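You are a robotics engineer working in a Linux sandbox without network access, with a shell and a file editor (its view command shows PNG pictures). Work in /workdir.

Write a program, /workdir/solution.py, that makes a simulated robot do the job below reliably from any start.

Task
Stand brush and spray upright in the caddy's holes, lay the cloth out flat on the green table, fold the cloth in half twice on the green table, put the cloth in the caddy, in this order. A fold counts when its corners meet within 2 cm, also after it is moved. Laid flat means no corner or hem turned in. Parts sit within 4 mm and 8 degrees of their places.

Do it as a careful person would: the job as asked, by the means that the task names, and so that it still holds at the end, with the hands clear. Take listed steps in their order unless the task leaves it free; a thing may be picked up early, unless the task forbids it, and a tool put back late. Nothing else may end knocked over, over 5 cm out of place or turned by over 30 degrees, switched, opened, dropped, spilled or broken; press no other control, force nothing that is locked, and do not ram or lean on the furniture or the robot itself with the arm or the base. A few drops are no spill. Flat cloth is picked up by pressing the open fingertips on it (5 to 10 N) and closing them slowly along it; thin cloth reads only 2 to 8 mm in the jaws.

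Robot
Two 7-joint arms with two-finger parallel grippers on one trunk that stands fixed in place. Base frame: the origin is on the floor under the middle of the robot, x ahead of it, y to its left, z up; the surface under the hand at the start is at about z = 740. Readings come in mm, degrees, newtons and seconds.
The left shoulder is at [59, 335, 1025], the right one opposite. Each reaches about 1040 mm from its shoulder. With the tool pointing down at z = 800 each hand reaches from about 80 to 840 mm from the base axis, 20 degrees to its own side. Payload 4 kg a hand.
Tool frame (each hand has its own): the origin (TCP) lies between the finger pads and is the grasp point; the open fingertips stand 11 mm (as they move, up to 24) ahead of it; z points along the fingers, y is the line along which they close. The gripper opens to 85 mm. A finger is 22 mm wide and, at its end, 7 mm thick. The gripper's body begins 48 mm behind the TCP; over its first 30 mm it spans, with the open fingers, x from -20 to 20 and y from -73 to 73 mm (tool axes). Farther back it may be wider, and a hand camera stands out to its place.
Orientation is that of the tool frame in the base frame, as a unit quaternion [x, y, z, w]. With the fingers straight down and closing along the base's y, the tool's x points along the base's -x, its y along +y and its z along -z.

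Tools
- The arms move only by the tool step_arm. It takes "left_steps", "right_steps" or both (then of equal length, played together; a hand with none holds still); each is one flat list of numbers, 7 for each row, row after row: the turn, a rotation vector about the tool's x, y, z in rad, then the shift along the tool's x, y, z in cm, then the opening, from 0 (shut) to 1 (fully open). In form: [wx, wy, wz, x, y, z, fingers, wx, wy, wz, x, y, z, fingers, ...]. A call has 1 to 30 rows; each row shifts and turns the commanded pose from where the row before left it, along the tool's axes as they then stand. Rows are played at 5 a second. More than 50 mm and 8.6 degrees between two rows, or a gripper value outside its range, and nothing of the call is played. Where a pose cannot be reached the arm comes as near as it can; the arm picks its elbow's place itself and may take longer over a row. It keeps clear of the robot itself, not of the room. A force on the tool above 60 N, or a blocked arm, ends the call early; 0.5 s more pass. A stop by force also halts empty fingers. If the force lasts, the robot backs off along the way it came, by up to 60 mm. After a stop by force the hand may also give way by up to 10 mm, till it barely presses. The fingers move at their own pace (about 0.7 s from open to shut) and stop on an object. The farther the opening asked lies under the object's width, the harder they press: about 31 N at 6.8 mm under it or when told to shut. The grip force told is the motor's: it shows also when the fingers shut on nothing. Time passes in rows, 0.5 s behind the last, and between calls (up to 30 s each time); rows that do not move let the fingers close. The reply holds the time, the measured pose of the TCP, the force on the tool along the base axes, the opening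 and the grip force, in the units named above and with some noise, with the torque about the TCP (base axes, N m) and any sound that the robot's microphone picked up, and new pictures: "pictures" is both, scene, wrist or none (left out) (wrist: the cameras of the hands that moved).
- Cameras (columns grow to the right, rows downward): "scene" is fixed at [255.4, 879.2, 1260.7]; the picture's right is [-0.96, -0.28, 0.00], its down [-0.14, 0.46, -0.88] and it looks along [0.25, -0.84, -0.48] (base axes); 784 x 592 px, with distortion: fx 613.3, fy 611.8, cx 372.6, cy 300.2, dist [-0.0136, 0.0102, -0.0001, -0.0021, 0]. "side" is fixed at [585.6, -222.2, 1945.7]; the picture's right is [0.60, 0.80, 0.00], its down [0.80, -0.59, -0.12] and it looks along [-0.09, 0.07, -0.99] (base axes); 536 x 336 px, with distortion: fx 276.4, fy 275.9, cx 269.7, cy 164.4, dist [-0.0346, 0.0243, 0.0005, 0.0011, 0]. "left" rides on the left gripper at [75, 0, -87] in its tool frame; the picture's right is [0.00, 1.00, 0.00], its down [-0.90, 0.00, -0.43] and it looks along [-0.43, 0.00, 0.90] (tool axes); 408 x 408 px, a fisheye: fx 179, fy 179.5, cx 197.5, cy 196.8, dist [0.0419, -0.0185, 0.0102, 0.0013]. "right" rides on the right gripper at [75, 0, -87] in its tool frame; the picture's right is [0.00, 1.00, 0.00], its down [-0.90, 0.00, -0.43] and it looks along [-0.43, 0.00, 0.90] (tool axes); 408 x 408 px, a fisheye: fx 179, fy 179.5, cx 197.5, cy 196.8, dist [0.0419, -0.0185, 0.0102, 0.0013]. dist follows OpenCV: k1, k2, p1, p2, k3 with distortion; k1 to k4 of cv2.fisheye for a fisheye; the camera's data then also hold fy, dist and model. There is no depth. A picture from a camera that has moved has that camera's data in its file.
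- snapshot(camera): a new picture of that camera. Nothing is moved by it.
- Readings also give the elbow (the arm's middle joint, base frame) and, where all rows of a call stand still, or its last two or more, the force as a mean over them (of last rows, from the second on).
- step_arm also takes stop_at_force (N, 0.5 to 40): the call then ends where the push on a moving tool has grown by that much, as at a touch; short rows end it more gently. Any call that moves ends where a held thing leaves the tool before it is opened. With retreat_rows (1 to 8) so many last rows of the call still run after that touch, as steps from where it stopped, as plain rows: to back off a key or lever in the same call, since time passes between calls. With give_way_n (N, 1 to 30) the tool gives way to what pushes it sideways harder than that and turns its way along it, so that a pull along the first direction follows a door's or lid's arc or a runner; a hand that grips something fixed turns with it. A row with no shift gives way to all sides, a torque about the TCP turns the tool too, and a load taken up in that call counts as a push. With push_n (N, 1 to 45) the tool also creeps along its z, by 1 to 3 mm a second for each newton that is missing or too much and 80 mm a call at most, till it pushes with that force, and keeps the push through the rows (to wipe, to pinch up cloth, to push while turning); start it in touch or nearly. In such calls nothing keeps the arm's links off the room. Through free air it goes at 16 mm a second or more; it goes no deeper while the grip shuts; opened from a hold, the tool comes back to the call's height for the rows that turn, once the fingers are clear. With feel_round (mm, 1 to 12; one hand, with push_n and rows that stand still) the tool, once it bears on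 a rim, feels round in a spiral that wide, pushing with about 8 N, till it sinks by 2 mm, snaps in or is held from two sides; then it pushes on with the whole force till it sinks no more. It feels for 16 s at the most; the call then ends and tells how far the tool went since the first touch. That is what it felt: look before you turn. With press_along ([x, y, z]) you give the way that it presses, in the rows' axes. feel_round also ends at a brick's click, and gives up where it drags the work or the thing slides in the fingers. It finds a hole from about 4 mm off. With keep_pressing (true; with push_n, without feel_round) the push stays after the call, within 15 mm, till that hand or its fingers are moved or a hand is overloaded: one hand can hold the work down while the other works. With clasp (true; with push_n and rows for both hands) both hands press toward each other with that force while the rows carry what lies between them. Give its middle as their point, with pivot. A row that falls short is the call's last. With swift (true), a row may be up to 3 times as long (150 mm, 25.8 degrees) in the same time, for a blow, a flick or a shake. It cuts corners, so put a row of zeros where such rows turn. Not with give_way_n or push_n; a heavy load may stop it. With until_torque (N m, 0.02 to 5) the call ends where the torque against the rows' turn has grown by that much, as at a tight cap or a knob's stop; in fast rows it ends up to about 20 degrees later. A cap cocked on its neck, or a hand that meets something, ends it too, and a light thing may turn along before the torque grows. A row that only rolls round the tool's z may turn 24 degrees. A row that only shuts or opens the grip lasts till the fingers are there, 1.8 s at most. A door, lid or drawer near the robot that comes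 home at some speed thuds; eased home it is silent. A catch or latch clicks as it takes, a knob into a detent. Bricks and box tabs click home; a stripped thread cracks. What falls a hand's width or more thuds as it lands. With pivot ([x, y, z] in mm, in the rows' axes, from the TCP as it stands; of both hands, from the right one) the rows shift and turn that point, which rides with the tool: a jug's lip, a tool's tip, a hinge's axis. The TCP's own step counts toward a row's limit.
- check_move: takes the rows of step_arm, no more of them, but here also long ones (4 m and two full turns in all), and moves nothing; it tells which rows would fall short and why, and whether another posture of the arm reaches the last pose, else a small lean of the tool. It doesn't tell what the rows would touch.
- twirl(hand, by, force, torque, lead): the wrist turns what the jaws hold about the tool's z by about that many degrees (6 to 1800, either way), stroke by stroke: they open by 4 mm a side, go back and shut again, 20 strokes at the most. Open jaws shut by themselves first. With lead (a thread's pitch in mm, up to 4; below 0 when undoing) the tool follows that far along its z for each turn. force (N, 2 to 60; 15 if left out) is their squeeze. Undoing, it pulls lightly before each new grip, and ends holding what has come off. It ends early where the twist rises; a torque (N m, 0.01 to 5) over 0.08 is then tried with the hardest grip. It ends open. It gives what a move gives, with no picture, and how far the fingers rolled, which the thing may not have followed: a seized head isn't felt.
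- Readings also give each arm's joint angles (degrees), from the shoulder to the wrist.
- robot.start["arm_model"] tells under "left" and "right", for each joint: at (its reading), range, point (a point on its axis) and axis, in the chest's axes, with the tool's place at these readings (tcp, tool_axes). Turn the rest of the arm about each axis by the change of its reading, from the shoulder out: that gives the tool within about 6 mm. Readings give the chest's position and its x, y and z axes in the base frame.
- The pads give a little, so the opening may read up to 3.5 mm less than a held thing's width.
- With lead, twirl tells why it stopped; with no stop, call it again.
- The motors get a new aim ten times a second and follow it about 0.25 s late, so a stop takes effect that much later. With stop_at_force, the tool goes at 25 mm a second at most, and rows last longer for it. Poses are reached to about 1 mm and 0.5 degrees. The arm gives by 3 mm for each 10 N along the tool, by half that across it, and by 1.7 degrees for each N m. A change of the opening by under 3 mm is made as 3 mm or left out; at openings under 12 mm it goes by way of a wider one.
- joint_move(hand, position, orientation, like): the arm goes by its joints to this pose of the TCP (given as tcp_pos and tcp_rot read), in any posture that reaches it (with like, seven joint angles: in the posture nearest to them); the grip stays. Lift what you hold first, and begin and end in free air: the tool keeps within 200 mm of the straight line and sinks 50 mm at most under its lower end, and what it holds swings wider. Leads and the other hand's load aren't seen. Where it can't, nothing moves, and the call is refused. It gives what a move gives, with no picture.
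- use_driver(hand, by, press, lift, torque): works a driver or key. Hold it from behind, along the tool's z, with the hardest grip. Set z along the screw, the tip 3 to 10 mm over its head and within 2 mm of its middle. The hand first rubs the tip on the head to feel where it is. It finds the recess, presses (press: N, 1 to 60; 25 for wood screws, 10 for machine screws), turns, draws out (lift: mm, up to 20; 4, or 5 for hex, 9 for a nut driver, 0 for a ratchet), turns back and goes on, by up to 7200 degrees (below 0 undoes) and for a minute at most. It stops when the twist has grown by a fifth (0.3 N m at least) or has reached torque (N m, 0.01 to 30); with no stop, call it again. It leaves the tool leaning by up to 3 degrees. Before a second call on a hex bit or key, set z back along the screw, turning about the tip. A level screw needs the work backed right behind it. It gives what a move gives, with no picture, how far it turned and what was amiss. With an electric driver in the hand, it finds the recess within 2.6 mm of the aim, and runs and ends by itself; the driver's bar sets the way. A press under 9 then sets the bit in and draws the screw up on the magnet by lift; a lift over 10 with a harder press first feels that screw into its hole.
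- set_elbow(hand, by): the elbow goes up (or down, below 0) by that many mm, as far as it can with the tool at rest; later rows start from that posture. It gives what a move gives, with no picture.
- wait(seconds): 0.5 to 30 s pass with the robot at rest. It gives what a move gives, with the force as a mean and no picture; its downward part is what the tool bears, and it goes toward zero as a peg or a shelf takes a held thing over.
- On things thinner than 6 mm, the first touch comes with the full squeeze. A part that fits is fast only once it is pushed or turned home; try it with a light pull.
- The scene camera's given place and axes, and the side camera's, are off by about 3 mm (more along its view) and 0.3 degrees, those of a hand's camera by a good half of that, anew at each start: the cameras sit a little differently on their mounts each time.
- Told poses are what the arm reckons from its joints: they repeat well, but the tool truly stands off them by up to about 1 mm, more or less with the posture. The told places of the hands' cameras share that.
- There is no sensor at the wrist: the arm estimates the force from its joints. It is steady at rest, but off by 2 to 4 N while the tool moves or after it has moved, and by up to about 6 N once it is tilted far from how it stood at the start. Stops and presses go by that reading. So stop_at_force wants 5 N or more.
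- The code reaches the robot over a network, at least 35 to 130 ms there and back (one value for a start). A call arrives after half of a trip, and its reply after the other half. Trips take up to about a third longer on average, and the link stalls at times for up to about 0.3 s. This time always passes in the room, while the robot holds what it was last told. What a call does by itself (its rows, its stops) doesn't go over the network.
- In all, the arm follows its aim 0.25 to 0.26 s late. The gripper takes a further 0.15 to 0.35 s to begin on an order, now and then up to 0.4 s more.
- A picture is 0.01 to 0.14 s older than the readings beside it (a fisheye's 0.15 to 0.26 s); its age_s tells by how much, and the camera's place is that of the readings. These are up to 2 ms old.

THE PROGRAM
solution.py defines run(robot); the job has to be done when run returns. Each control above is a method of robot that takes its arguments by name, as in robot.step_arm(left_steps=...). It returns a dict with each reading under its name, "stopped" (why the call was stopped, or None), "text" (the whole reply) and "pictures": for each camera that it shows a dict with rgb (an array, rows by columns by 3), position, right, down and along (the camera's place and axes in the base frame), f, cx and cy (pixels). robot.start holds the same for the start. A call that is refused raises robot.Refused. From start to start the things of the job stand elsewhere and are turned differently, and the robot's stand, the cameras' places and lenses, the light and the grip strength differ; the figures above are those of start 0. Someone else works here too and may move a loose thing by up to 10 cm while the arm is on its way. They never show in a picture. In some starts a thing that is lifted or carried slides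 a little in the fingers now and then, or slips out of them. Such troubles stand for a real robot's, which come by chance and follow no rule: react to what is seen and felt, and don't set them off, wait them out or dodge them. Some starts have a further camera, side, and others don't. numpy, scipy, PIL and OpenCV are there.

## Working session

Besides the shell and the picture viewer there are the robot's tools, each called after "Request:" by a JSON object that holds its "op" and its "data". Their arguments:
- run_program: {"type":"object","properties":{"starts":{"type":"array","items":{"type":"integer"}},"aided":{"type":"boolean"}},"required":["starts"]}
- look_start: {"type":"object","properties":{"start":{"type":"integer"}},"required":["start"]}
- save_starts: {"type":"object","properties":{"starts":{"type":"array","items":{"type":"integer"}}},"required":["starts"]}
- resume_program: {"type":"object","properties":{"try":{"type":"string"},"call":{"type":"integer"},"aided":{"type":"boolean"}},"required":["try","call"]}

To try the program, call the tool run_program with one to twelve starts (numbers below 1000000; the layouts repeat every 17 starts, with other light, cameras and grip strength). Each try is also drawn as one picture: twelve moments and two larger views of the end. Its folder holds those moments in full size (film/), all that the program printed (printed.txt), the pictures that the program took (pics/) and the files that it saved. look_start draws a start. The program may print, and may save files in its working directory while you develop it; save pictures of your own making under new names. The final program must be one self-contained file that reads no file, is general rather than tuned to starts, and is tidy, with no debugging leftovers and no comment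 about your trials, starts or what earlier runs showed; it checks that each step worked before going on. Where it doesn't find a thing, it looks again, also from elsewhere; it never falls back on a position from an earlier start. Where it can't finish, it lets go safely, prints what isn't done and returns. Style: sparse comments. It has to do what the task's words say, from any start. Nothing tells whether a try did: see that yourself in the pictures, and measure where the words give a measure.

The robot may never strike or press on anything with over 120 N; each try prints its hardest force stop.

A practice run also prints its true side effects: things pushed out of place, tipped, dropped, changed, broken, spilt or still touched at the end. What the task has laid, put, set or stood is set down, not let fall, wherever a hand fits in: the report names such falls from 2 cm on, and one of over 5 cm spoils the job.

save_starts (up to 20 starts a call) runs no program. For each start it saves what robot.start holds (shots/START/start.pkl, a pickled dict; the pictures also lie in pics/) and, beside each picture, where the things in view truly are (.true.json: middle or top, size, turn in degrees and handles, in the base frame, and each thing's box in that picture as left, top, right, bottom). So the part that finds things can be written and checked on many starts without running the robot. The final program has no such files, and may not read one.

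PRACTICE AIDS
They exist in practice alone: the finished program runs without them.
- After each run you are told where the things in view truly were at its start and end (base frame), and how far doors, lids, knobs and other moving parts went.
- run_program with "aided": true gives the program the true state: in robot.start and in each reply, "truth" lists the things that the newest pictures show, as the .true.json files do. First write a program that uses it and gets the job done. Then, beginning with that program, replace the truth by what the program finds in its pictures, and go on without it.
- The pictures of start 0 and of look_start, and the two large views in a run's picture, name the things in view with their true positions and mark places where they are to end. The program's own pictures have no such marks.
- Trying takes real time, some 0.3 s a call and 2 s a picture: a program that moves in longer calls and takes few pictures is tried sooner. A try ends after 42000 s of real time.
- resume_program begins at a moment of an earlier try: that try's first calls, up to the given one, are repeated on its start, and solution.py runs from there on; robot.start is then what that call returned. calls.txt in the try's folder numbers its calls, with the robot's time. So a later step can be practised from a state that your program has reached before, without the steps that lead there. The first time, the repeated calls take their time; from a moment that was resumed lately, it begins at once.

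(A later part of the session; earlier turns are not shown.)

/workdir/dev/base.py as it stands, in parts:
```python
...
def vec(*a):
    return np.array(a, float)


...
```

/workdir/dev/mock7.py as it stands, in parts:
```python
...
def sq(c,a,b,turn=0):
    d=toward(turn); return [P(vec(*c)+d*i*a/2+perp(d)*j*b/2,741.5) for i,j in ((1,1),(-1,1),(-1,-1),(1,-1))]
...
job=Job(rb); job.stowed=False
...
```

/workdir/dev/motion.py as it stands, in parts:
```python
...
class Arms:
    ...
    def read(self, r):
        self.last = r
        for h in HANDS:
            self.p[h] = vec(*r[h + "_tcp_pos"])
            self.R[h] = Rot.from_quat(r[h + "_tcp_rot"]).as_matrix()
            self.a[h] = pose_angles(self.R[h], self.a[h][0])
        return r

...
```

```bash
cd /workdir && cat dev/see.py dev/hang.py dev/dbg.py
```

```text
# ---------------------------------------------------------------- seeing the solid things

def ramp(x, lo, hi):
    return np.clip((x - lo) / (hi - lo), 0, 1)


def climb(worth, x, steps, rounds):
    """Coordinate search with steps that halve."""
    x, best = np.array(x, float), worth(x)
    for k in range(rounds):
        for _ in range(6):
            start = best
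            for move in np.r_[np.diag(steps), -np.diag(steps)] / 2 ** k:
                value = worth(x + move)
                if value > best:
                    x, best = x + move, value
            if best == start:
                break
    return x, best


class Sight:
    """A picture sorted into colours, which are told against the table's green."""

    def __init__(self, cam, gripping=False):
        self.cam = cam
        f = cv2.GaussianBlur(cam.rgb.astype(np.float32), (0, 0), 0.7)
        s = f.sum(-1) + 30
        r, b = (f[..., 1] - f[..., 0]) / s, (f[..., 1] - f[..., 2]) / s
        table = f[(r > 0.033) & (r < 0.12) & (b > 0.033) & (b < 0.12) & (s > 150)]
        f *= vec(132, 160, 133) / np.median(table, 0) if len(table) > 500 else 1
        s = f.sum(-1) + 30
        r, b = (f[..., 1] - f[..., 0]) / s, (f[..., 1] - f[..., 2]) / s
        self.green = ramp(r, 0.02, 0.045) * ramp(b, 0, 0.025) * ramp(f[..., 0], 40, 85)
        self.white = ramp(r, 0.045, 0.025) * ramp(np.abs(r) + np.abs(b), 0.1, 0.06) * ramp(f[..., 0], 90, 130)
        teal = ramp(r, 0.08, 0.18) * ramp(r * s, 25, 45) * ramp(b, -0.05, -0.02) * ramp(b, 0.11, 0.08)
        black = ramp(f[..., 1], 105, 55) * ramp(r * s, 45, 30) * ramp(b * s, -15, -5)
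        brown = ramp(r, 0, -0.04) * ramp(r, -0.2, -0.15) * ramp(b, 0.01, 0.03) * ramp(s, 420, 360)
        self.gain = {"white": self.white - self.green, "teal": teal - self.green - 0.3 * self.white,
                     "black": black - self.green - self.white, "brown": brown - self.green - self.white}
        if cam.fish and not gripping:
            u, v = ((np.arange(n) - c) / cam.f[0] for n, c in zip((cam.w, cam.h), cam.c))
            fingers = ((v[:, None] > 0.09) & (np.abs(u) > 0.29)) | (v[:, None] > 0.5)
            for gain in self.gain.values():
                gain[fingers & (gain > 0)] = 0

    def plan(self, layer, box, z, res):
        uv = self.cam.project(plan_grid(box, z, res)).astype(np.float32)
        return cv2.remap(layer, uv[..., 0], uv[..., 1], cv2.INTER_LINEAR)

    def spots(self, colour, z):
        """Where the patches of a colour would lie at a height, the largest first."""
        _, _, stats, centres = cv2.connectedComponentsWithStats((self.gain[colour] > 0.5).astype(np.uint8))
        order = [k for k in np.argsort(-stats[:, 4]) if k and stats[k, 4] > 8]
        return self.cam.on_plane(centres[order], z)[:, :2]

    def match(self, solids, fine=4):
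        """The number of pixels that bear out these convex solids, and the number that they cover."""
        solids = sorted(solids, key=lambda s: -norm(s[0].mean(0) - self.cam.p))
        shapes = [self.cam.project(pts) for pts, _ in solids]
        lo = np.clip(np.concatenate(shapes).min(0), 0, (self.cam.w, self.cam.h)).astype(int)
        hi = np.clip(np.concatenate(shapes).max(0) + 2, 0, (self.cam.w, self.cam.h)).astype(int)
        if (hi <= lo).any():
            return 0.0, 0.0
        drawn = np.zeros((hi - lo)[::-1] * fine, np.uint8)
        for k, uv in enumerate(shapes, 1):
            corners = np.round(((uv - lo + 0.5) * fine - 0.5) * 16).astype(np.int32)
            cv2.fillConvexPoly(drawn, cv2.convexHull(corners), k, shift=4)
        good = whole = 0.0
        for k, (_, colour) in enumerate(solids, 1):
            if colour:
                cover = cv2.resize((drawn == k).astype(np.uint8) * 255, tuple(map(int, hi - lo)), interpolation=cv2.INTER_AREA) / 255
                good += float((cover * self.gain[colour][lo[1]:hi[1], lo[0]:hi[0]]).sum())
                whole += float(cover.sum())
        return good, whole


def borne_out(sights, solids):
    return sum(s.match(solids)[0] for s in sights)


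def share_seen(sights, solids):
    return max(good / (whole + 1.0) for good, whole in (s.match(solids) for s in sights))


def find_table(sights):
    """Near, far, right and left edge of the green top."""
    box, res = (100, 1150, -750, 750), 4
    green = np.max([s.plan(s.green, box, TOP, res) for s in sights], 0) > 0.6
    green = cv2.morphologyEx(green.astype(np.uint8), cv2.MORPH_OPEN, disc(2))
    n, labels, stats, _ = cv2.connectedComponentsWithStats(green)
    if n < 2 or stats[1:, 4].max() * res ** 2 < 2 * SIDE ** 2:
        return None
    green = labels == 1 + np.argmax(stats[1:, 4])
    xs, ys = (np.flatnonzero(n > 0.3 * n.max()) * res for n in (green.sum(1), green.sum(0)))
    return box[0] + int(xs[0]), box[0] + int(xs[-1]), box[2] + int(ys[0]), box[2] + int(ys[-1])


class Caddy:
    """A square tray with a block on one side, in which are the two holes."""
    HALF, WALL, FLOOR, BLOCK, REACH, APART = 107.5, 22.0, 4.0, 34.0, 132.5, 40.0

    def __init__(self, x, y, yaw):
        self.centre, self.yaw = vec(x, y), yaw

    def at(self, ahead, left):
        d = toward(self.yaw)
        return self.centre + d * ahead + perp(d) * left

    def hole(self, side):
        return self.at(self.REACH, side * self.APART)

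    def room(self, xy):
        """How far a place lies outside the tray; below 0 within it."""
        d = toward(self.yaw)
        return max(abs((xy - self.centre) @ d), abs((xy - self.centre) @ perp(d))) - self.HALF

    def solids(self):
        boxes = ((-self.HALF, self.HALF, self.HALF, self.WALL), (self.HALF, self.HALF + 50, 75, self.BLOCK))
        return [(np.array([P(self.at(a, b), TOP + z) for a in np.linspace(a0, a1, 4) for b in np.linspace(-w, w, 4) for z in (0, top)]),
                 "white") for a0, a1, w, top in boxes]

    def refit(self, sight):
        x, _ = climb(lambda x: sight.match(Caddy(*x).solids(), 2)[0], (*self.centre, self.yaw), (6, 6, 3), 4)
        return Caddy(*x)

    @staticmethod
    def find(sight, box):
        white = cv2.morphologyEx((sight.plan(sight.white, box, TOP + 20, 3) > 0.5).astype(np.uint8), cv2.MORPH_OPEN, disc(6))
        guesses = []
        for c in cv2.findContours(white, cv2.RETR_EXTERNAL, cv2.CHAIN_APPROX_SIMPLE)[0]:
            if cv2.contourArea(c) * 9 > 15000:
                xy, _, yaw = cv2.minAreaRect((c[:, 0, ::-1] * 3 + vec(box[0], box[2])).astype(np.float32))
                guesses += [Caddy(*(xy - 25 * toward(a)), wrap(a)).refit(sight) for a in yaw + 90 * np.arange(4)]
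        best = max(guesses, key=lambda c: share_seen([sight], c.solids()), default=None)
        return best if best and share_seen([sight], best.solids()) > 0.7 else None


def find_hole(cam, near, radii):
    """Middle, radius and clearness of the round dark hole near a place on the caddy's block."""
    res, span = 0.5, max(radii) + 11
    box = (near[0] - span, near[0] + span, near[1] - span, near[1] + span)
    light = cv2.GaussianBlur(np.log(plan_view(cam, box, TOP + Caddy.BLOCK, res).sum(-1) + 30), (0, 0), 1.0)
    best = None
    for radius in radii:
        n = int(radius / res) + 5
        out = np.hypot(*np.mgrid[-n:n + 1, -n:n + 1]) * res - radius
        inner, outer = np.exp(-(out + 1) ** 2), np.exp(-(out - 1) ** 2)
        edge = cv2.matchTemplate(light, (outer / outer.sum() - inner / inner.sum()).astype(np.float32), cv2.TM_CCORR)
        edge = cv2.resize(edge, None, fx=5, fy=5, interpolation=cv2.INTER_CUBIC)
        k = np.array(np.unravel_index(edge.argmax(), edge.shape))
        if best is None or edge.max() > best[2]:
            best = (near - span + ((k - 2) / 5 + n) * res, radius, float(edge.max()))
    return best


class Item:
    """A round thing, as sections (from, radius, to, radius, colour) along its axis."""

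    def __init__(self, name, bore, grip, heel, mark, sections):
        self.name, self.bore, self.grip, self.heel, self.mark, self.sections = name, bore, grip, heel, mark, sections
        self.radius, self.length = sections[0][1], sections[-1][2]

    def solids(self, foot, axis=UP, sunk=0):
        u = unit(np.cross(axis, vec(0.3, 0.5, 0.4)))
        turn = np.linspace(0, 2 * math.pi, 20, endpoint=False)[:, None]
        ring = np.cos(turn) * u + np.sin(turn) * np.cross(axis, u)
        return [(np.r_[foot + axis * max(a, sunk) + ring * ra, foot + axis * b + ring * rb], colour)
                for a, ra, b, rb, colour in self.sections]

    def pose(self, x):
        """Foot and axis: (x, y) stands for upright, (x, y, heading) for lying with its middle there."""
        if len(x) == 2:
            return P(x, TOP), UP
        axis = P(toward(x[2]), 0)
        return P(x, TOP + self.radius) - axis * self.length / 2, axis

    def refit(self, sights, x):
        return climb(lambda x: borne_out(sights, self.solids(*self.pose(x))), x, (4, 4, 10)[:len(x)], 5)

    def foot_seen(self, cam, guess):
        """Where the foot is, from the edge of the lower end against a lighter ground."""
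        red = cv2.GaussianBlur(cam.rgb[..., 0].astype(np.float32), (0, 0), 0.6)
        spread = math.acos(self.radius / norm((cam.p - guess)[:2]))
        turn = math.radians(heading(cam.p - guess)) + spread * np.r_[np.linspace(-1, 1, 25), [-1, 1] * 5]
        out = np.stack([np.cos(turn), np.sin(turn), 0 * turn], -1)
        rim = out * self.radius + np.r_[np.full(25, self.heel), np.linspace(5, 28, 10)][:, None] * UP

        def edge(xy):
            uv = cam.project(P(xy, guess[2]) + np.array([rim + out, rim - out]))
            outside, inside = ndimage.map_coordinates(red, [uv[..., 1], uv[..., 0]], order=1)
            return (outside - inside).mean()
        start = max((guess[:2] + (x, y) for x in range(-9, 10) for y in range(-9, 10)), key=edge)
        return P(climb(edge, start, (0.5, 0.5), 3)[0], guess[2])

    def slip_seen(self, sight, foot, hinge):
        """How far a held thing has slid down, and tilted about the fingers' line, from where its foot should be."""
        def share(x):
            axis = rot(hinge, x[1]) @ UP
            return share_seen([sight], self.solids(foot + UP * self.grip - axis * (self.grip + x[0]), axis))
        return climb(share, (0, 0), (6, 4), 4)

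    def find(self, sights, within):
        colour, height = self.mark
        upright = [xy for s in sights for xy in [p for p in s.spots(colour, TOP + height) if within(p)][:3]]
        lying = [(*(xy - toward(a) * (height - self.length / 2)), a) for s in sights
                 for xy in [p for p in s.spots(colour, TOP + self.radius) if within(p)][:3] for a in range(0, 360, 20)]
        fits = [self.refit(sights, max(guesses, key=lambda x: borne_out(sights, self.solids(*self.pose(x)))))
                for guesses in (upright, lying) if guesses]
        x = max((fit for fit in fits if within(fit[0][:2])), key=lambda fit: fit[1], default=[None])[0]
        return x if x is not None and share_seen(sights, self.solids(*self.pose(x))) > 0.45 else None


BRUSH = Item("brush", bore=13.0, grip=80.0, heel=0.0, mark=("brown", 103),
             sections=[(0, 12, 70, 12, "black"), (70, 12, 82, 12, None), (82, 11, 105, 16, "brown"), (105, 16, 115, 9, "brown")])
SPRAY = Item("spray", bore=17.0, grip=67.0, heel=4.0, mark=("teal", 42),
             sections=[(0, 17, 76, 17, "teal"), (76, 17, 83, 11, "teal"), (83, 11, 112, 11, "white")])


def hanging_tips(cam, top):
    """The lowest tips of the cloth that hangs from top, on the upright plane through top that faces the camera."""
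    side = perp(unit((top - cam.p)[:2]))
    S, Z = np.meshgrid(np.arange(-140.0, 140), np.arange(top[2] - 40, TOP - 40, -1))
    pts = np.concatenate([top[:2] + S[..., None] * side, Z[..., None]], -1)
    uv = cam.project(pts).astype(np.float32)
    f = cv2.GaussianBlur(cv2.remap(cam.rgb, uv[..., 0], uv[..., 1], cv2.INTER_LINEAR).astype(np.float32), (0, 0), 1.2)
    r, g, b = np.moveaxis(f, -1, 0)
    blue = (blueness(f) > 0.055) & (g - r > 0.4 * (b - r)) & (b > 45)
    labels, n = ndimage.label(cv2.morphologyEx(blue.astype(np.uint8), cv2.MORPH_OPEN, disc(1)))
    sizes = np.bincount(labels.ravel())[1:]
    if not n or sizes.max() < 500:
        return []
    mask = labels == 1 + np.argmax(sizes)
    pale = ((b - r) / (r + g + b + 30) > 0.06) & (b > g) & (b > 70)
    mask = ndimage.binary_dilation(mask, np.array([[0, 0, 0], [0, 1, 0], [1, 1, 1]]), 45, pale)
    depth = np.where(mask.any(0), len(mask) - 1 - np.argmax(mask[::-1], 0), -1)
    tips = {}
    for c in np.argsort(-depth, kind="stable"):
        near = np.arange(max(0, c - 20), min(len(depth), c + 21))
        if depth[c] >= max(depth[near].max(), depth.max() - 45) and all(abs(c - k) > 20 for k in tips):
            tips[c] = pts[depth[c], int(near[depth[near] >= depth[c] - 3].mean())]
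    SHOW.append((f, mask, [(c, depth[c]) for c in tips]))  #D
    return list(tips.values())


def lowest_tip(views, top):
    """The lowest tip that two views, each a camera's place and the tips it sees, agree on."""
    (p, ps), (q, qs) = views
    found = []
    for u in (tip - p for tip in ps):
        for v in (tip - q for tip in qs):
            s, t = np.linalg.lstsq(np.array([u[:2], -v[:2]]).T, (q - p)[:2], rcond=None)[0]
            tip, higher = sorted((p + s * u, q + t * v), key=lambda x: x[2])
            if higher[2] - tip[2] < 45 and norm((tip - top)[:2]) < 130 and tip[2] > TOP + 60:
                found.append((higher[2] + 0.5 * (higher[2] - tip[2]) + 0.1 * norm((tip - top)[:2]), tip))
    return min(found, key=lambda x: x[0], default=[0, None])[1]


import time as _time, pickle as _pickle, os as _os
_LOG = open("log.txt", "a")
_N = [0]
SHOW = []
_T0 = _time.time()
try:
    K = int(_os.getcwd().split("start")[-1].split("_")[0])
except ValueError:
    K = 0
np.set_printoptions(precision=1, suppress=True, linewidth=200)


def log(*a):
    print(*[("%.2f" % x if isinstance(x, float) else x) for x in a], file=_LOG, flush=True)


def T(rb, name):
    return rb.things.get(name) or {"top": [0, 0, 0], "centre": [0, 0, 0], "tilt": None}


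def true_item(rb, item):
    t = T(rb, "dusting brush" if item.name == "brush" else "screen spray")
    return t["centre"], t["tilt"]


class Spy:
    def __init__(self, robot):
        self._r, self.start, self.Refused = robot, robot.start, robot.Refused
        self.n, self.t, self.things = 0, 0, {}
        self.learn(robot.start)

    def learn(self, r):
        for t in (r.get("truth") or []):
            if "centre" in t or t["name"] != "caddy":
                self.things[t["name"]] = t
        self.cloth = self.things.get("cloth")

    def __getattr__(self, name):
        f = getattr(self._r, name)

        def call(**k):
            r = f(**k)
            self.n += 1
            self.t = r.get("time", self.t)
            if name == "snapshot":
                self.learn(r)
            elif name != "check_move":
                extra = [l for l in r["text"].split("\n") if not l.startswith(("left_", "right_", "chest", "time")) and "joints allow" not in l]
                hs = [h for h in HANDS if h + "_steps" in k or k.get("hand") == h]
                log(f"  #{self.n} t={self.t}", {a: b for a, b in k.items() if not a.endswith("steps")} or "",
                    *[f"| {h[0]} {r[h+'_tcp_pos']} F{r[h+'_force']} w{r[h+'_width']} g{r[h+'_grasp_force']} j{[round(j) for j in r[h+'_joint angles']]}" for h in hs], *[e[:220] for e in extra])
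            return r
        return call


def note(job, tag, s=None, marks=()):
    rb = job.robot
    t = rb.cloth
    _N[0] += 1
    log(f"== {_N[0]:02d} {tag} call={rb.n} t={rb.t} real={_time.time()-_T0:.0f}", "" if not t else f"true {[[round(x) for x in c] for c in t['own_corners']]} top {t['top_z']} open {t['lies_open']}")
    if SHOW:
        ims = []
        for f, m, tips in SHOW:
            im = np.ascontiguousarray(f.astype(np.uint8)[..., ::-1])
            cv2.drawContours(im, cv2.findContours(m.astype(np.uint8), cv2.RETR_EXTERNAL, cv2.CHAIN_APPROX_NONE)[0], -1, (0, 255, 255), 1)
            for c in tips:
                cv2.circle(im, (int(c[0]), int(c[1])), 5, (0, 0, 255), 1)
            ims.append(im)
        cv2.imwrite(f"{_N[0]:02d}_{tag}.png", np.hstack(ims))
        SHOW.clear()
    if s is not None:
        im = np.ascontiguousarray(s.image.astype(np.uint8)[..., ::-1])
        px = lambda p: tuple(int(round(x)) for x in (np.array(p[:2]) - s.origin)[::-1])
        if s.area:
            for q in s.corners:
                cv2.circle(im, px(q.tip), 4, (0, 0, 255) if q.worth > 0.5 else (0, 200, 255) if q.worth > 0.15 else (128, 128, 128), 1)
            log("     area %.3f whole %s" % (s.area / 9e4, s.whole), *[f"[{q.tip} a{q.angle:.0f} r{q.runs} b{q.blunt:.1f} w{q.worth:.2f}]" for q in s.corners if q.worth > 0.1])
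        for c in (t["own_corners"] if t else []):
            cv2.drawMarker(im, px(c), (255, 255, 255), cv2.MARKER_CROSS, 7)
        for g, y in marks:
            d = toward(y[0])
            for sg in (1, -1):
                cv2.line(im, px(g + perp(d) * sg * 17 - d * 11), px(g + perp(d) * sg * 17 + d * 11), (255, 0, 255), 3)
        cv2.imwrite(f"{_N[0]:02d}_{tag}.png", im[::-1, ::-1])
```

```bash
cd /workdir && cat dev/items.py dev/mock7.py dev/xb.py b3.py
```

```text
# ---------------------------------------------------------------- brush and spray

CARRY = 48.0


def gap_to_line(p, a, b):
    return norm(a + (b - a) * np.clip((p - a) @ (b - a) / (norm(b - a) ** 2 + 1e-9), 0, 1) - p)


class ItemWork(Bench):
    def locate(self, item):
        for turn in range(4):
            x = item.find(self.sights, self.on_table) if self.sights else None
            if x is not None:
                return x
            self.look_around(turn)
        raise Trouble(f"the {item.name} is not to be seen")

    def neighbours(self, item):
        return [x[:2] for k, x in self.places.items() if k is not item]

    def setting_yaw(self, h, item):
        yaw = self.caddy.yaw + 90 * self.side[item]
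        return pick_yaw(h, self.caddy.hole(self.side[item]), yaw, 360)

    def stance(self, h, item, xy):
        """Yaw and lean for taking an upright thing from above, clear of its neighbour."""
        def worth(a):
            d = toward(a[0])
            room = min([max(abs((n - xy) @ d) - 20 - a[1], abs((n - xy) @ perp(d)) - 65) for n in self.neighbours(item)] + [45])
            return room - a[1] - abs(a[0] - self.setting_yaw(h, item)) / 20
        ways = [vec(yaw, lean, 0) for yaw in range(0, 360, 10) for lean in range(0, 41, 8) if yaw_margin(h, xy, yaw) > 25
                and all(in_reach(h, P(xy, TOP + z), (yaw, lean, 0)) for z in (50, 145))]
        if not ways:
            raise Trouble(f"the {item.name} is out of reach")
        return max(ways, key=worth)

    def close_look(self, h, item, x, pose):
        """Hover over a thing till it is seen where it was expected; pose gives the hand's angles for a place."""
        for _ in range(4):
            a = pose(x)
            self.move(*self.rise([h], 170), {h: to(P(x, TOP + 170), a, 85)}, REST)
            self.sights = [Sight(self.look(h))]
            seen = item.find(self.sights, self.on_table)
            log("   hover", item.name, x, "->", seen, "true", true_item(self.robot, item))  #D
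            if seen is None or len(seen) != len(x):
                return None
            x, moved = seen, norm(seen[:2] - x[:2])
            if moved < 15:
                return x

    def take(self, h, item, xy):
        """Grip an upright thing; gives where its foot is in the tool's frame, as the camera sees it."""
        xy = self.close_look(h, item, xy, lambda xy: self.stance(h, item, xy))
        if xy is None:
            return None
        a, wide = self.a[h].round(), 2 * item.radius + 28
        self.move({h: to(P(xy, TOP + 150), a, wide)})
        stopped = self.move({h: to(P(xy, TOP + item.grip), a)}, stop_at_force=9)["stopped"]
        sight = Sight(self.look(h), gripping=True)
        seen = item.foot_seen(sight.cam, P(xy, TOP))[:2]
        log("   at grip", xy, "->", seen, share_seen([sight], item.solids(P(seen, TOP))), "true", true_item(self.robot, item))  #D
        if not stopped and norm(seen - xy) < 7 and share_seen([sight], item.solids(P(seen, TOP))) > 0.5:
            self.move({h: to(w=2 * item.radius + 4)}, {h: to(w=2 * item.radius - 9), "rows": 2})
            if self.grips(h, item):
                sight = Sight(self.look(h), gripping=True)
                seen = item.foot_seen(sight.cam, P(self.p[h], TOP))
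                log("   gripped", self.p[h], "->", seen, "true", true_item(self.robot, item))  #D
                self.seating = item.slip_seen(sight, seen, self.R[h][:, 1])[0]
                return self.R[h].T @ (seen - self.p[h])
        self.move({h: to(w=wide)}, {"rows": 2}, *self.rise([h], 170))

    def grips(self, h, item):
        return self.w[h] < 2 * item.radius and -5 < self.width(h) - 2 * item.radius < 10

    def carry(self, h, item, xy, a):
        """Take the held thing to a place, low over the table and round its neighbour."""
        here, z = self.p[h][:2], TOP + CARRY + item.grip
        routes = [[xy]] + [[n + toward(k) * 100, xy] for n in self.neighbours(item) for k in range(0, 360, 20)]

        def cost(route):
            legs = list(zip([here] + route, route))
            room = min([gap_to_line(n, *leg) for n in self.neighbours(item) for leg in legs] + [66])
            return sum(norm(q - p) for p, q in legs) - 20 * room + 500 * (not self.on_table(route[0], 20))
        route = min(routes, key=cost)
        turns = [self.a[h] + (a - self.a[h]) * (k + 1) / len(route) for k in range(len(route))]
        self.move({h: to(P(here, z))}, *[{h: to(P(p, z), turn)} for p, turn in zip(route, turns)], REST, speed=150)
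        return self.grips(h, item)

    def has_slipped(self, h, item, foot, sight):
        seating, share = item.slip_seen(sight, self.p[h] + self.R[h] @ foot, self.R[h][:, 1])
        log("   slip", seating - self.seating, share, true_item(self.robot, item))  #D
        return share < 0.45 or (np.abs(seating - self.seating) > (11, 9)).any()

    def sight_hole(self, h, item, foot):
        """Carry the thing beside its hole and find the hole from straight above."""
        lean, side = round(self.a[h][1]), self.side[item]
        for _ in range(4):
            hole, yaw = self.caddy.hole(side), self.setting_yaw(h, item)
            if not self.carry(h, item, hole + toward(yaw) * 56, vec(yaw, lean, 0)):
                return None
            sight = Sight(self.look(h), gripping=True)
            if self.has_slipped(h, item, foot, sight):
                return None
            if not self.find_caddy([sight]):
                self.find_caddy([Sight(self.look(name)) for name in (other(h), "scene")])
            elif norm(self.caddy.hole(side) - hole) < 12:
                xy, _, clearness = find_hole(sight.cam, self.caddy.hole(side), item.bore + np.arange(-0.75, 0.8, 0.25))
                log("   hole", hole, "->", xy, float(_), clearness, "true", vec(*T(self.robot, "caddy")["centre"][:2]) + vec(107.5, 40 * self.side[item]), true_item(self.robot, item))  #D
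                if clearness > 0.2:
                    return xy
        return None

    def seat(self, h, item, hole, foot):
        """Lower the thing into the hole; where it lands on the rim, lift it and try beside."""
        floor, d = TOP + Caddy.FLOOR, toward(self.a[h][0])

        def shift(xy, z):
            return {h: to(P(xy, z) - self.R[h] @ foot)}

        def now():
            return self.p[h] + self.R[h] @ foot
        self.move(shift(hole, TOP + CARRY), REST, speed=120)
        beside = sorted(((1.5 * i, 1.7 * (j + i % 2 / 2)) for i in range(-3, 4) for j in range(-2, 2)),
                        key=lambda p: math.hypot(p[0], 1.3 * p[1]))
        aim = hole
        for ahead, left in beside[1:16]:
            self.move(shift(aim, floor - 3), stop_at_force=6)
            log("   seat height", now()[2] - floor, "at", now()[:2] - hole)  #D
            if now()[2] < floor + 22 or not self.grips(h, item):
                break
            self.move(shift(hole + d * ahead + perp(d) * left, now()[2] + 4))
            aim = now()
        return now()[2] < floor + 22 and self.grips(h, item)

    def set_down(self, h, item, foot, a):
        """Stand the held thing on a free part of the table and let it go."""
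        def shift(z):
            return {h: to(P(spot, TOP + z) - pose_rot(a) @ foot, a)}
        spots = [vec(x, self.mid + y) for x in (640, 690) for y in (-60, -130, 10)]
        spot = max(spots, key=lambda p: min([norm(p - n) for n in self.neighbours(item)] + [150]))
        self.move(*self.rise([h], 240), {other(h): to(vec(300, OUT[other(h)] * 420, TOP + 360))})
        self.move(shift(160), shift(55), speed=150)
        if self.grips(h, item):
            self.move(shift(-8), stop_at_force=6)
        clear = self.p[h] - self.R[h][:, 2] * 60
        self.move({h: to(w=85)}, {"rows": 3}, {h: to(clear)}, {h: to(P(clear, TOP + 230))}, speed=150)

    def stand_up(self, h, item, x):
        """Take a lying thing across its middle, turn it upright and stand it on the table."""
        def pose(x):
            return vec(pick_yaw(h, x[:2], x[2] + 180, 360), -20, 0)
        x = self.close_look(h, item, x, pose)
        if x is None:
            return
        a, (foot, axis) = pose(x), item.pose(x)
        tip = P(foot + axis * 62, TOP + 7)
        self.move({h: to(tip + UP * 30 - TIP * pose_rot(a)[:, 2], a, 2 * item.radius + 26)})
        self.move({h: to(tip - TIP * pose_rot(a)[:, 2], a)}, stop_at_force=9)
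        self.move({h: to(w=2 * item.radius - 9)}, {"rows": 3})
        if self.grips(h, item):
            self.set_down(h, item, self.R[h].T @ (foot - self.p[h]), vec(205, 70, 0))

    def in_hole(self, item, sights):
        solids = item.solids(P(self.caddy.hole(self.side[item]), TOP + Caddy.FLOOR), sunk=Caddy.BLOCK - Caddy.FLOOR)
        log("   in hole?", item.name, share_seen(sights, solids), true_item(self.robot, item))  #D
        return share_seen(sights, solids) > 0.28

    def stand_in_hole(self, item, h="right"):
        for _ in range(6):
            x = self.places[item] = self.locate(item)
            note(self, item.name)  #D
            if len(x) == 3:
                self.stand_up(h, item, x)
            else:
                foot = self.take(h, item, x)
                hole = None if foot is None else self.sight_hole(h, item, foot)
                if hole is not None and self.seat(h, item, hole, foot):
                    self.move({h: to(w=2 * item.radius + 16)}, {"rows": 2}, *self.rise([h], 180), {h: to(w=85)}, REST, speed=150)
                    sights = [Sight(self.look(h))]
                    self.find_caddy(sights)
                    if self.in_hole(item, sights):
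                        self.places[item] = hole
                        return
                elif self.grips(h, item):
                    self.set_down(h, item, foot, self.a[h].copy())
            self.sights = []
        raise Trouble(f"the {item.name} does not stand in its hole")
import sys,os
os.makedirs('/tmp/mk_start0',exist_ok=True); os.chdir('/tmp/mk_start0')
if os.path.exists('log.txt'): os.remove('log.txt')
exec(open('/workdir/solution.py').read())
sys.path.insert(0,'/workdir/dev'); import mock, json, glob
k=int(sys.argv[1]); variant=sys.argv[2]; K=int(sys.argv[3]) if len(sys.argv)>3 else 0
TT={t['name']:t for f in glob.glob(f'/workdir/shots/{k}/pics/*.true.json') for t in json.load(open(f))['things']}
tb=TT['green table']['top']
BLUE=(55,120,200)
def sq(c,a,b,turn=0):
    d=toward(turn); return [P(vec(*c)+d*i*a/2+perp(d)*j*b/2,741.5) for i,j in ((1,1),(-1,1),(-1,-1),(1,-1))]
class Script:
    n=0
    def held(s,m,h): return 2.5
    def polys(s,m,cam):
        hi=[h for h in HANDS if m.w[h]==0 and m.p[h][2]>1200]
        if hi:
            t=m.p[hi[0]]+24*m.R[hi[0]][:,2]; return [([t,t+vec(60,0,-250),t+vec(0,0,-400),t+vec(-60,0,-250)],BLUE)]
        if any(m.w[h]==0 for h in HANDS) and s.n==1:
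            x=max(345,job.near+60); return [([vec(x,job.mid+200,741),vec(x+210,job.mid+10,741),vec(x,job.mid-180,741)],BLUE)]
        mid=job.mid
        seq=[None,sq((430,200 if variant!='r' else -60),150,120,20),
             {'a':sq((560,mid),310,290,8),'r':[vec(710,mid+150,741),vec(420,mid+130,741),vec(440,mid-120,741),vec(705,mid-160,741)],'s':sq((520,mid),310,290,80)}[variant],
             sq((490 if variant=='a' else 570,mid),310,310,2),sq((520,mid+8),310,155),sq((483,mid),155,155),sq(job.caddy.centre,155,155)]
        return [(seq[s.n],BLUE)]
sc=Script(); rb=Spy(mock.Mock(k,Cam,sc)); rb.cloth=None; rb.learn=lambda r:None
rb._r.joint_move=lambda **kw: (log('JOINT MOVE'),rb._r.reply())[1]
job=Job(rb); job.stowed=False
job.near,job.far,job.right,job.left=tb[0]-345,tb[0]+345,tb[1]-440,tb[1]+440
job.caddy=Caddy(tb[0]-190,tb[1]-290,0); job.mid=max(0,job.caddy.centre[1]+107.5+215)
job.find_caddy=lambda s:True
job.move({"left": job.camera_over("left", vec(500, 200), 470, 270),"right": job.camera_over("right", vec(530, -320), 470, 90)})
sv=job.survey
def survey(at,z):
    sc.n+=1; return sv(at,z)
job.survey=survey
job.do_cloth()
print('table',tb,'t',rb.t)
for l in open('log.txt'):
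    if 'MOCK' in l: print('   ',l.split('|')[0][:14],l[l.index('MOCK'):].strip())
    elif l.startswith('==') or 'JOINT' in l or 'moved' in l: print(l.split()[2] if l.startswith('==') else l.strip(),end=' ')
print()


class X(Job):
    def setup(self, tb):
        self.near, self.far, self.right, self.left = tb[0] - 345, tb[0] + 345, tb[1] - 440, tb[1] + 440
        self.caddy = Caddy(tb[0] - 190, tb[1] - 290, 0)
        self.mid = max(0, self.caddy.centre[1] + 107.5 + 215)
        self.tiles = []

    def tc(self):
        return np.array(self.robot.cloth["own_corners"], float)

    def by_place(self):
        """near-right, far-right, far-left, near-left"""
        c = self.tc()
        m = c.mean(0)
        return c[np.argsort([heading(p - m) for p in c])]

    def close_up(self, tag, hands=HANDS, scene=None):
        for h in hands:
            cam = self.look(h)
            u, v = cam.project(self.tip(h)).astype(int)
            im = cv2.resize(cv2.getRectSubPix(cam.rgb, (150, 120), (float(u), float(v - 15))), None, fx=1.6, fy=1.6, interpolation=cv2.INTER_CUBIC)
            cv2.putText(im, tag + " " + h[0], (2, 12), 0, 0.45, (255, 255, 0), 1)
            self.tiles.append(im)
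        if scene is not None:
            cam = self.look("scene")
            u, v = cam.project(scene)
            im = cv2.resize(cv2.getRectSubPix(cam.rgb, (300, 240), (float(u), float(v))), (240, 192), interpolation=cv2.INTER_AREA)
            cv2.putText(im, tag, (2, 12), 0, 0.45, (255, 255, 0), 1)
            self.tiles.append(im)
        c = self.tc()
        log("--", tag, "t", self.robot.t, "open", self.robot.cloth["lies_open"], "top", self.robot.cloth["top_z"], c.astype(int).tolist(),
            *[f"{h[0]}: w{self.width(h)} rel{min((p - self.tip(h) for p in c), key=norm)}" for h in hands])
        self.save()

    def plan(self, tag, xy, z=1.5, h="left"):
        s = self.view(h, vec(*xy), z=z)
        c = self.tc()
        im = s.image.astype(np.uint8).copy()
        for p in c:
            cv2.drawMarker(im, tuple(int(x) for x in (p[:2] - s.origin)[::-1]), (255, 0, 0), cv2.MARKER_CROSS, 5)
        im = cv2.getRectSubPix(im, (480, 384), tuple(float(x) for x in (s.centre - s.origin)[::-1]))[::-1, ::-1].copy()
        cv2.putText(im, tag, (2, 12), 0, 0.45, (255, 255, 0), 1)
        self.plans = getattr(self, "plans", []) + [im]
        log("-- PLAN", tag, "t", self.robot.t, "open", self.robot.cloth["lies_open"], "top", self.robot.cloth["top_z"], c.astype(int).tolist())
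        self.stage(s)
        self.save()
        return s

    def save(self):
        for name, tiles, n in (("close", self.tiles, 6), ("plans", getattr(self, "plans", []), 3)):
            if tiles:
                t = tiles + [np.zeros_like(tiles[0])] * (-len(tiles) % min(n, len(tiles)))
                cv2.imwrite(name + ".png", np.vstack([np.hstack(t[k:k + n]) for k in range(0, len(t), n)])[..., ::-1])

    def pinch2(self, grips, push=7, last=8, lift=3.5, approach=70, pile=0):
        """grips: hand -> (xy, angles, width)"""
        def at(height):
            return {h: to(P(xy, TOP + height) - (TIP - 13 * (w / 85) ** 2.6) * pose_rot(a)[:, 2], a, w) for h, (xy, a, w) in grips.items()}
        idle = [h for h in HANDS if not self.holds(h)]
        self.move(*self.rise(idle, approach - 10), {**{h: self.park(h) for h in idle}, **at(approach)}, at(20 + pile), {**at(4 + pile), "speed": 100})
        n = round(max(g[2] for g in grips.values()) / 8) + 1
        self.move(*[{h: to(w=g[2] + (last - g[2]) * t) for h, g in grips.items()} for t in (0, 0, *np.linspace(0, 1, n))], push_n=push)

    def shut(self, hands, lift=3.5):
        self.move({h: to(self.p[h] + UP * lift) for h in hands}, {h: to(w=0) for h in hands})

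    def hem(self, ends, inward, depth, width, inset=14, yaws=None, pitch=None):
        d = unit(ends["left"] - ends["right"])
        yaws = yaws or {h: INWARD[h] + heading(d) - 90 for h in HANDS}
        return {h: (ends[h] - OUT[h] * d * inset + inward * depth, vec(yaws[h], (pitch or {}).get(h, 0), 0), width) for h in HANDS}

    def pair(self, pts, height, yaws, lean=0):
        d = unit(pts["left"] - pts["right"])
        return {h: tip_to(h, P(pts[h], TOP + height), yaws[h], lean=-OUT[h] * d * lean) for h in HANDS}

    def release(self, w=34):
        self.move({h: to(w=w) for h in HANDS}, {"rows": 2}, {h: to(self.p[h] + UP * 30) for h in HANDS}, REST, speed=100)

    def fold_over(self, grips, goals, path, lean=0, speed=130):
        yaws = {h: grips[h][1][0] for h in HANDS}
        self.move(*[self.pair({h: grips[h][0] + (goals[h] - grips[h][0]) * t for h in HANDS}, z, yaws, lean) for t, z in path], speed=speed)

    def abreast2(self, x, span, height, yaws, apart=0, roll=0, y=None, line=90):
        d = toward(line)
        c = vec(x, self.mid if y is None else y)
        return {h: tip_to(h, P(c + OUT[h] * d * span / 2, TOP + height), yaws[h], lean=-OUT[h] * d * apart + perp(d) * roll) for h in HANDS}

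    def withdraw(self, hands, w=26):
        self.move({h: to(w=w) for h in hands}, {"rows": 2}, {h: to(self.p[h] - self.R[h][:, 2] * 50) for h in hands}, REST, speed=100)

    def quad4(self, s):
        q = s.quad()[0]
        return q[np.argsort([heading(p - s.centre) for p in q])]
import sys,re,glob
for f in sorted(glob.glob(f'/workdir/runs/{sys.argv[1]}_start*/log.txt'),key=lambda f:int(f.split('start')[1].split('/')[0])):
    k=f.split('start')[1].split('/')[0]
    if len(sys.argv)>2 and k not in sys.argv[2:]: continue
    out=[]; on=False
    for l in open(f):
        l=l.strip()
        if l.startswith('stage?'):
            on=True
            m=re.match(r'stage\? area (\S+) stray (\S+) skew (\S+) whole (\S+) \[(.*)\] gaps \[(.*)\] open (\S+)',l)
            a=float(m.group(1)); g=[round(float(x)) for x in m.group(6).split()]
            out.append('\n  A%.2f'%a+('' if a<0.2 or (0.6<a<0.85) else ' st%.0f sk%.0f %s'%(float(m.group(2)),float(m.group(3)),[round(float(x)) for x in m.group(5).split()]))+(' gaps%s'%(g if g[-1]<90 else g[:2]) if g[1]<45 else '')+('' if m.group(4)=='True' else ' NOTWHOLE'))
        elif not on: continue
        elif l.startswith('=='):
            p=l.split(); out.append(f"{p[1]}{p[2]}" + (f"@{p[3][5:]}" if p[2] not in('hang','hung') else ''))
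        elif l.startswith('#'):
            m=re.search(r'j\[[^\]]*\] ([a-zA-Z].*)$',l)
            if "'like'" in l: out.append('JM')
            if m:
                t=m.group(1)
                out.append('!'+l.split()[0]+('force' if 'changed by as much' in t else 'LOST' if 'left the tool' in t else ' '+re.sub(r'approached as far as the arm can|hand out of reach|\(1 is at[^)]*\)','',t)[:80]))
        elif l.startswith('area'): pass
        elif l.startswith('tip'): out.append('' if '[' in l else 'NOTIP')
        elif l.startswith('pinched'): out.append('w'+'/'.join('%.1f'%float(x) for x in l.split()[1:]))
        else: out.append(l.replace('span ','')[:90])
    print('##',k,' '.join(x for x in out if x))
```

```bash
cd /workdir && ./mk.sh base.py motion.py geom.py shape.py see.py hang.py dbg.py hands.py items.py cloth.py job.py && cat dev/mock.py && python3 - <<'E'
import re
p='/workdir/dev/mock7.py'
s=open(p).read()
s=s.replace("job.find_caddy=lambda s:True","job.find_caddy=lambda s,again=False:True")
s=s.replace("""{'a':sq((560,mid),310,290,8),'r':[vec(710,mid+150,741),vec(420,mid+130,741),vec(440,mid-120,741),vec(705,mid-160,741)],'s':sq((520,mid),310,290,80)}[variant],
             sq((490 if variant=='a' else 570,mid),310,310,2),sq((520,mid+8),310,155),sq((483,mid),155,155),sq(job.caddy.centre,155,155)]""",
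"""{'a':sq((N+210,mid),290,315,8),'r':[vec(N+370,mid+155,741),vec(N+70,mid+130,741),vec(N+90,mid-120,741),vec(N+365,mid-160,741)],'s':sq((N+210,mid),315,290,5),'n':[vec(N+370,mid+135,741),vec(N+70,mid+157,741),vec(N+70,mid-157,741),vec(N+355,mid-130,741)]}[variant],
             sq((N+250 if variant!='n' else 520,mid),314,314,2),sq((N+170,mid),155,315),sq((N+110,mid+20),156,156),sq(job.caddy.centre,155,155)]""")
s=s.replace("        mid=job.mid\n","        mid=job.mid; N=job.near\n")
open(p,'w').write(s)
E
for k in 0 1 11 5 15; do for v in a s n; do echo "== $k $v"; python3 dev/mock7.py $k $v 2>&1 | tail -12; done; done
```

```text
ok
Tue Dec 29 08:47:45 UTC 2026
"""Kinematic stand-in for the robot, to catch coding errors and unreachable poses before a real try."""
import pickle, sys, os, math, numpy as np, cv2
from scipy.spatial.transform import Rotation as Rot
HANDS = ("left", "right")


class Arm:
    def __init__(s, m):
        s.m = {k: np.array(v, float) for k, v in m.items()}
        s.q = s.m["at"].copy()

    def fk(s, q):
        R, t, pts, axs = np.eye(3), np.array([0, 0, 1024.7]), [], []
        for i in range(7):
            p, a = s.m["point"][i], s.m["axis"][i]
            pts.append(R @ p + t); axs.append(R @ a)
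            Ri = Rot.from_rotvec(a / np.linalg.norm(a) * math.radians(q[i] - s.m["at"][i])).as_matrix()
            t = t + R @ (p - Ri @ p); R = R @ Ri
        return R @ s.m["tcp"] + t, R @ s.m["tool_axes"].T, np.array(pts), np.array(axs)

    def go(s, p, R):
        for it in range(40):
            P, Q, pts, axs = s.fk(s.q)
            e = np.r_[p - P, 300 * Rot.from_matrix(R @ Q.T).as_rotvec()]
            if np.abs(e).max() < 0.3: break
            J = np.r_[np.cross(axs, P - pts).T, 300 * axs.T]
            lo, hi = s.m["range"].T
            free = np.where(np.minimum(s.q - lo, hi - s.q) < 8, 0.1, 1.0)
            Jw = J * free
            dq = free * (Jw.T @ np.linalg.solve(Jw @ Jw.T + 30 * np.eye(6), e))
            s.q = np.clip(s.q + np.degrees(dq) / max(1, np.abs(np.degrees(dq)).max() / 6), lo, hi)
        s.pts = np.array([pts[1], pts[3], pts[5], P - 60 * Q[:, 2]])
        return np.linalg.norm(e[:3]), np.degrees(np.linalg.norm(e[3:]) / 300)


def gap(a, b):
    t = np.linspace(0, 1, 15)[:, None]
    A = np.concatenate([a[i] + (a[i + 1] - a[i]) * t for i in range(3)]); B = np.concatenate([b[i] + (b[i + 1] - b[i]) * t for i in range(3)])
    return np.linalg.norm(A[:, None] - B, axis=2).min() - 92


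class Mock:
    class Refused(Exception): pass

    def __init__(s, k, Cam, script):
        s.start = pickle.load(open(f"/workdir/shots/{k}/start.pkl", "rb"))
        s.Cam, s.script, s.t, s.n = Cam, script, 0, 0
        s.arm = {h: Arm(s.start["arm_model"][h]) for h in HANDS}
        s.p = {h: np.array(s.start[h + "_tcp_pos"], float) for h in HANDS}
        s.R = {h: Rot.from_quat(s.start[h + "_tcp_rot"]).as_matrix() for h in HANDS}
        s.w = {h: 85.0 for h in HANDS}
        for h in HANDS: s.arm[h].go(s.p[h], s.R[h])
        s.truth = None

    def reply(s, text=""):
        r = {"time": round(s.t, 1), "stopped": None, "text": text, "pictures": {}, "truth": s.truth}
        for h in HANDS:
            r.update({h + "_tcp_pos": s.p[h].round(1).tolist(), h + "_tcp_rot": Rot.from_matrix(s.R[h]).as_quat().tolist(), h + "_force": [0, 0, 0], h + "_torque": [0, 0, 0],
                      h + "_width": round(max(s.w[h], s.script.held(s, h)), 1), h + "_grasp_force": 20, h + "_joint angles": s.arm[h].q.tolist()})
        return r

    def step_arm(s, left_steps=None, right_steps=None, **o):
        rows = {h: np.reshape(x, (-1, 7)) for h, x in zip(HANDS, (left_steps, right_steps)) if x is not None}
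        n = {len(x) for x in rows.values()}
        assert len(n) == 1 and 1 <= max(n) <= 30
        text = []
        for i in range(max(n)):
            for h, x in rows.items():
                k = 3 if o.get("swift") else 1
                assert np.linalg.norm(x[i, 3:6]) <= 5 * k and np.linalg.norm(x[i, :3]) <= math.radians(8.6 * k) and 0 <= x[i, 6] <= 1, (h, i, x[i])
                s.p[h] = s.p[h] + s.R[h] @ x[i, 3:6] * 10
                s.R[h] = s.R[h] @ Rot.from_rotvec(x[i, :3]).as_matrix()
                s.w[h] = x[i, 6] * 85
                e = s.arm[h].go(s.p[h], s.R[h])
                if e[0] > 2 or e[1] > 1: text.append(f"MOCK {h} row {i} short {e[0]:.0f} mm {e[1]:.0f} deg")
            g = gap(s.arm["left"].pts, s.arm["right"].pts)
            if g < 25: text.append(f"MOCK row {i} arms gap {g:.0f}")
        s.t += max(n) * 0.2 + 0.6
        return s.reply("\n".join(text[:1] + text[1:][-1:]))

    def wait(s, seconds):
        s.t += seconds
        return s.reply()

    def snapshot(s, camera):
        pic = dict(s.start["pictures"][camera])
        if camera in HANDS:
            R = s.R[camera]
            pic.update(position=s.p[camera] + R @ [75, 0, -87], right=R @ [0, 1, 0], down=R @ [-0.9, 0, -0.43], along=R @ [-0.43, 0, 0.9])
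            cam = s.Cam(pic)
            im = np.full((408, 408, 3), (150, 185, 155), np.uint8)
            for poly, colour in s.script.polys(s, cam):
                poly = np.array(poly, float)
                pts = np.concatenate([a + (b - a) * np.linspace(0, 1, 30)[:, None] for a, b in zip(poly, np.roll(poly, -1, 0))])
                cv2.fillPoly(im, [np.round(cam.project(pts) * 16).astype(np.int32)], colour, cv2.LINE_AA, 4)
            pic["rgb"] = im
        r = s.reply(); r["pictures"] = {camera: pic}
        return r
== 0 a
table [535.0, -40.0, 740.0] t 150.4
first hang tent relay1 halve quarter stow wall end4 
== 0 s
table [535.0, -40.0, 740.0] t 164.0
first hang tent relay1 halve quarter JOINT MOVE       #67 t=140.0  MOCK right row 18 short 13 mm 4 deg MOCK right row 26 short 147 mm 41 deg
stow       #70 t=145.0  MOCK right row 0 short 160 mm 44 deg MOCK right row 21 short 131 mm 165 deg
      #72 t=146.2  MOCK right row 0 short 129 mm 167 deg MOCK right row 2 short 34 mm 151 deg
      #73 t=149.0  MOCK right row 0 short 28 mm 155 deg MOCK right row 10 short 27 mm 156 deg
      #74 t=150.0  MOCK right row 0 short 27 mm 156 deg MOCK right row 1 short 28 mm 156 deg
      #75 t=154.2  MOCK right row 0 short 31 mm 156 deg MOCK right row 17 short 115 mm 45 deg
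wall       #77 t=157.0  MOCK right row 0 short 140 mm 47 deg MOCK right row 10 short 310 mm 70 deg
      #78 t=158.8  MOCK right row 0 short 315 mm 72 deg MOCK right row 5 short 307 mm 71 deg
      #79 t=161.4  MOCK right row 0 short 296 mm 69 deg MOCK right row 9 short 147 mm 41 deg
JOINT MOVE       #81 t=164.0  MOCK right row 0 short 171 mm 44 deg MOCK right row 9 short 151 mm 28 deg
end4 
== 0 n
table [535.0, -40.0, 740.0] t 163.6
first hang tent relay1 halve quarter JOINT MOVE       #67 t=139.6  MOCK right row 18 short 13 mm 4 deg MOCK right row 26 short 147 mm 41 deg
stow       #70 t=144.6  MOCK right row 0 short 160 mm 44 deg MOCK right row 21 short 131 mm 165 deg
      #72 t=145.8  MOCK right row 0 short 129 mm 167 deg MOCK right row 2 short 34 mm 151 deg
      #73 t=148.6  MOCK right row 0 short 28 mm 155 deg MOCK right row 10 short 27 mm 156 deg
      #74 t=149.6  MOCK right row 0 short 27 mm 156 deg MOCK right row 1 short 28 mm 156 deg
      #75 t=153.8  MOCK right row 0 short 31 mm 155 deg MOCK right row 17 short 115 mm 45 deg
wall       #77 t=156.6  MOCK right row 0 short 140 mm 47 deg MOCK right row 10 short 310 mm 70 deg
      #78 t=158.4  MOCK right row 0 short 315 mm 72 deg MOCK right row 5 short 307 mm 71 deg
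      #79 t=161.0  MOCK right row 0 short 296 mm 69 deg MOCK right row 9 short 147 mm 41 deg
JOINT MOVE       #81 t=163.6  MOCK right row 0 short 171 mm 44 deg MOCK right row 9 short 151 mm 28 deg
end4 
== 1 a
table [585.0, 10.0, 740.0] t 157.8
first hang tent relay1 halve quarter JOINT MOVE       #66 t=133.8  MOCK right row 19 short 15 mm 4 deg MOCK right row 26 short 122 mm 35 deg
stow       #69 t=138.8  MOCK right row 0 short 136 mm 40 deg MOCK right row 21 short 30 mm 166 deg
      #71 t=140.0  MOCK right row 0 short 31 mm 167 deg MOCK right row 2 short 41 mm 169 deg
      #72 t=142.8  MOCK right row 0 short 39 mm 169 deg MOCK right row 10 short 28 mm 166 deg
      #73 t=143.8  MOCK right row 0 short 36 mm 177 deg MOCK right row 1 short 27 mm 169 deg
      #74 t=148.0  MOCK right row 0 short 32 mm 164 deg MOCK right row 17 short 69 mm 58 deg
wall       #76 t=150.8  MOCK right row 0 short 82 mm 61 deg MOCK right row 10 short 327 mm 141 deg
      #77 t=152.6  MOCK right row 0 short 265 mm 140 deg MOCK right row 5 short 318 mm 150 deg
      #78 t=155.2  MOCK right row 0 short 287 mm 148 deg MOCK right row 9 short 122 mm 35 deg
JOINT MOVE       #80 t=157.8  MOCK right row 0 short 146 mm 40 deg MOCK right row 9 short 255 mm 48 deg
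end4 
== 1 s
table [585.0, 10.0, 740.0] t 159.6
first hang tent relay1 halve quarter JOINT MOVE       #66 t=134.8  MOCK right row 19 short 15 mm 4 deg MOCK right row 26 short 122 mm 35 deg
stow       #69 t=139.8  MOCK right row 0 short 136 mm 40 deg MOCK right row 21 short 30 mm 166 deg
      #71 t=141.0  MOCK right row 0 short 31 mm 167 deg MOCK right row 2 short 41 mm 169 deg
      #72 t=143.8  MOCK right row 0 short 39 mm 169 deg MOCK right row 10 short 28 mm 166 deg
      #73 t=144.8  MOCK right row 0 short 36 mm 177 deg MOCK right row 1 short 27 mm 169 deg
      #74 t=149.0  MOCK right row 0 short 32 mm 164 deg MOCK right row 17 short 69 mm 58 deg
wall       #76 t=151.8  MOCK right row 0 short 82 mm 61 deg MOCK right row 10 short 327 mm 141 deg
      #77 t=153.6  MOCK right row 0 short 265 mm 140 deg MOCK right row 5 short 318 mm 150 deg
JOINT MOVE       #80 t=157.0  MOCK right row 0 short 287 mm 148 deg MOCK right row 9 short 122 mm 35 deg
JOINT MOVE       #82 t=159.6  MOCK right row 0 short 146 mm 40 deg MOCK right row 9 short 255 mm 48 deg
end4 
== 1 n
table [585.0, 10.0, 740.0] t 159.4
first hang tent relay1 halve quarter JOINT MOVE       #66 t=134.6  MOCK right row 19 short 15 mm 4 deg MOCK right row 26 short 122 mm 35 deg
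stow       #69 t=139.6  MOCK right row 0 short 136 mm 40 deg MOCK right row 21 short 30 mm 166 deg
      #71 t=140.8  MOCK right row 0 short 31 mm 167 deg MOCK right row 2 short 41 mm 169 deg
      #72 t=143.6  MOCK right row 0 short 39 mm 169 deg MOCK right row 10 short 29 mm 166 deg
      #73 t=144.6  MOCK right row 0 short 36 mm 177 deg MOCK right row 1 short 27 mm 169 deg
      #74 t=148.8  MOCK right row 0 short 31 mm 164 deg MOCK right row 17 short 69 mm 58 deg
wall       #76 t=151.6  MOCK right row 0 short 82 mm 61 deg MOCK right row 10 short 327 mm 141 deg
      #77 t=153.4  MOCK right row 0 short 265 mm 140 deg MOCK right row 5 short 318 mm 150 deg
JOINT MOVE       #80 t=156.8  MOCK right row 0 short 287 mm 148 deg MOCK right row 9 short 122 mm 35 deg
JOINT MOVE       #82 t=159.4  MOCK right row 0 short 146 mm 40 deg MOCK right row 9 short 255 mm 48 deg
end4 
== 11 a
table [635.0, -90.0, 740.0] t 148.8
first hang tent relay1 halve quarter stow wall JOINT MOVE end4 
== 11 s
table [635.0, -90.0, 740.0] t 149.8
first hang tent relay1 halve quarter       #56 t=110.6  MOCK row 6 arms gap 1 MOCK row 10 arms gap -37
      #58 t=111.8  MOCK row 0 arms gap -33 MOCK row 2 arms gap -35
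      #59 t=114.6  MOCK row 0 arms gap -35 MOCK row 10 arms gap -35
      #60 t=115.6  MOCK row 0 arms gap -34 MOCK row 1 arms gap -34
      #61 t=119.6  MOCK row 0 arms gap -31 MOCK row 6 arms gap 7
stow wall JOINT MOVE end4 
== 11 n
table [635.0, -90.0, 740.0] t 149.8
first hang tent relay1 halve quarter       #56 t=110.6  MOCK row 7 arms gap 15 MOCK row 10 arms gap 3
      #58 t=111.8  MOCK row 0 arms gap 12 MOCK row 2 arms gap 14
      #59 t=114.6  MOCK row 0 arms gap 14 MOCK row 10 arms gap 14
      #60 t=115.6  MOCK row 0 arms gap 15 MOCK row 1 arms gap 15
      #61 t=119.6  MOCK row 0 arms gap 15 MOCK row 4 arms gap 15
stow wall JOINT MOVE end4 
== 5 a
table [535.0, -140.0, 740.0] t 150.8
first hang tent relay1 halve quarter stow wall end4 
== 5 s
table [535.0, -140.0, 740.0] t 155.8
first hang tent relay1 halve quarter stow wall JOINT MOVE end4 
== 5 n
table [535.0, -140.0, 740.0] t 155.4
first hang tent relay1 halve quarter stow wall JOINT MOVE end4 
== 15 a
table [535.0, 10.0, 740.0] t 151.4
first hang tent relay1 halve quarter stow wall end4 
== 15 s
table [535.0, 10.0, 740.0] t 155.6
first hang tent relay1 halve quarter stow wall end4 
== 15 n
table [535.0, 10.0, 740.0] t 155.2
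first hang tent relay1 halve quarter stow wall end4 
```

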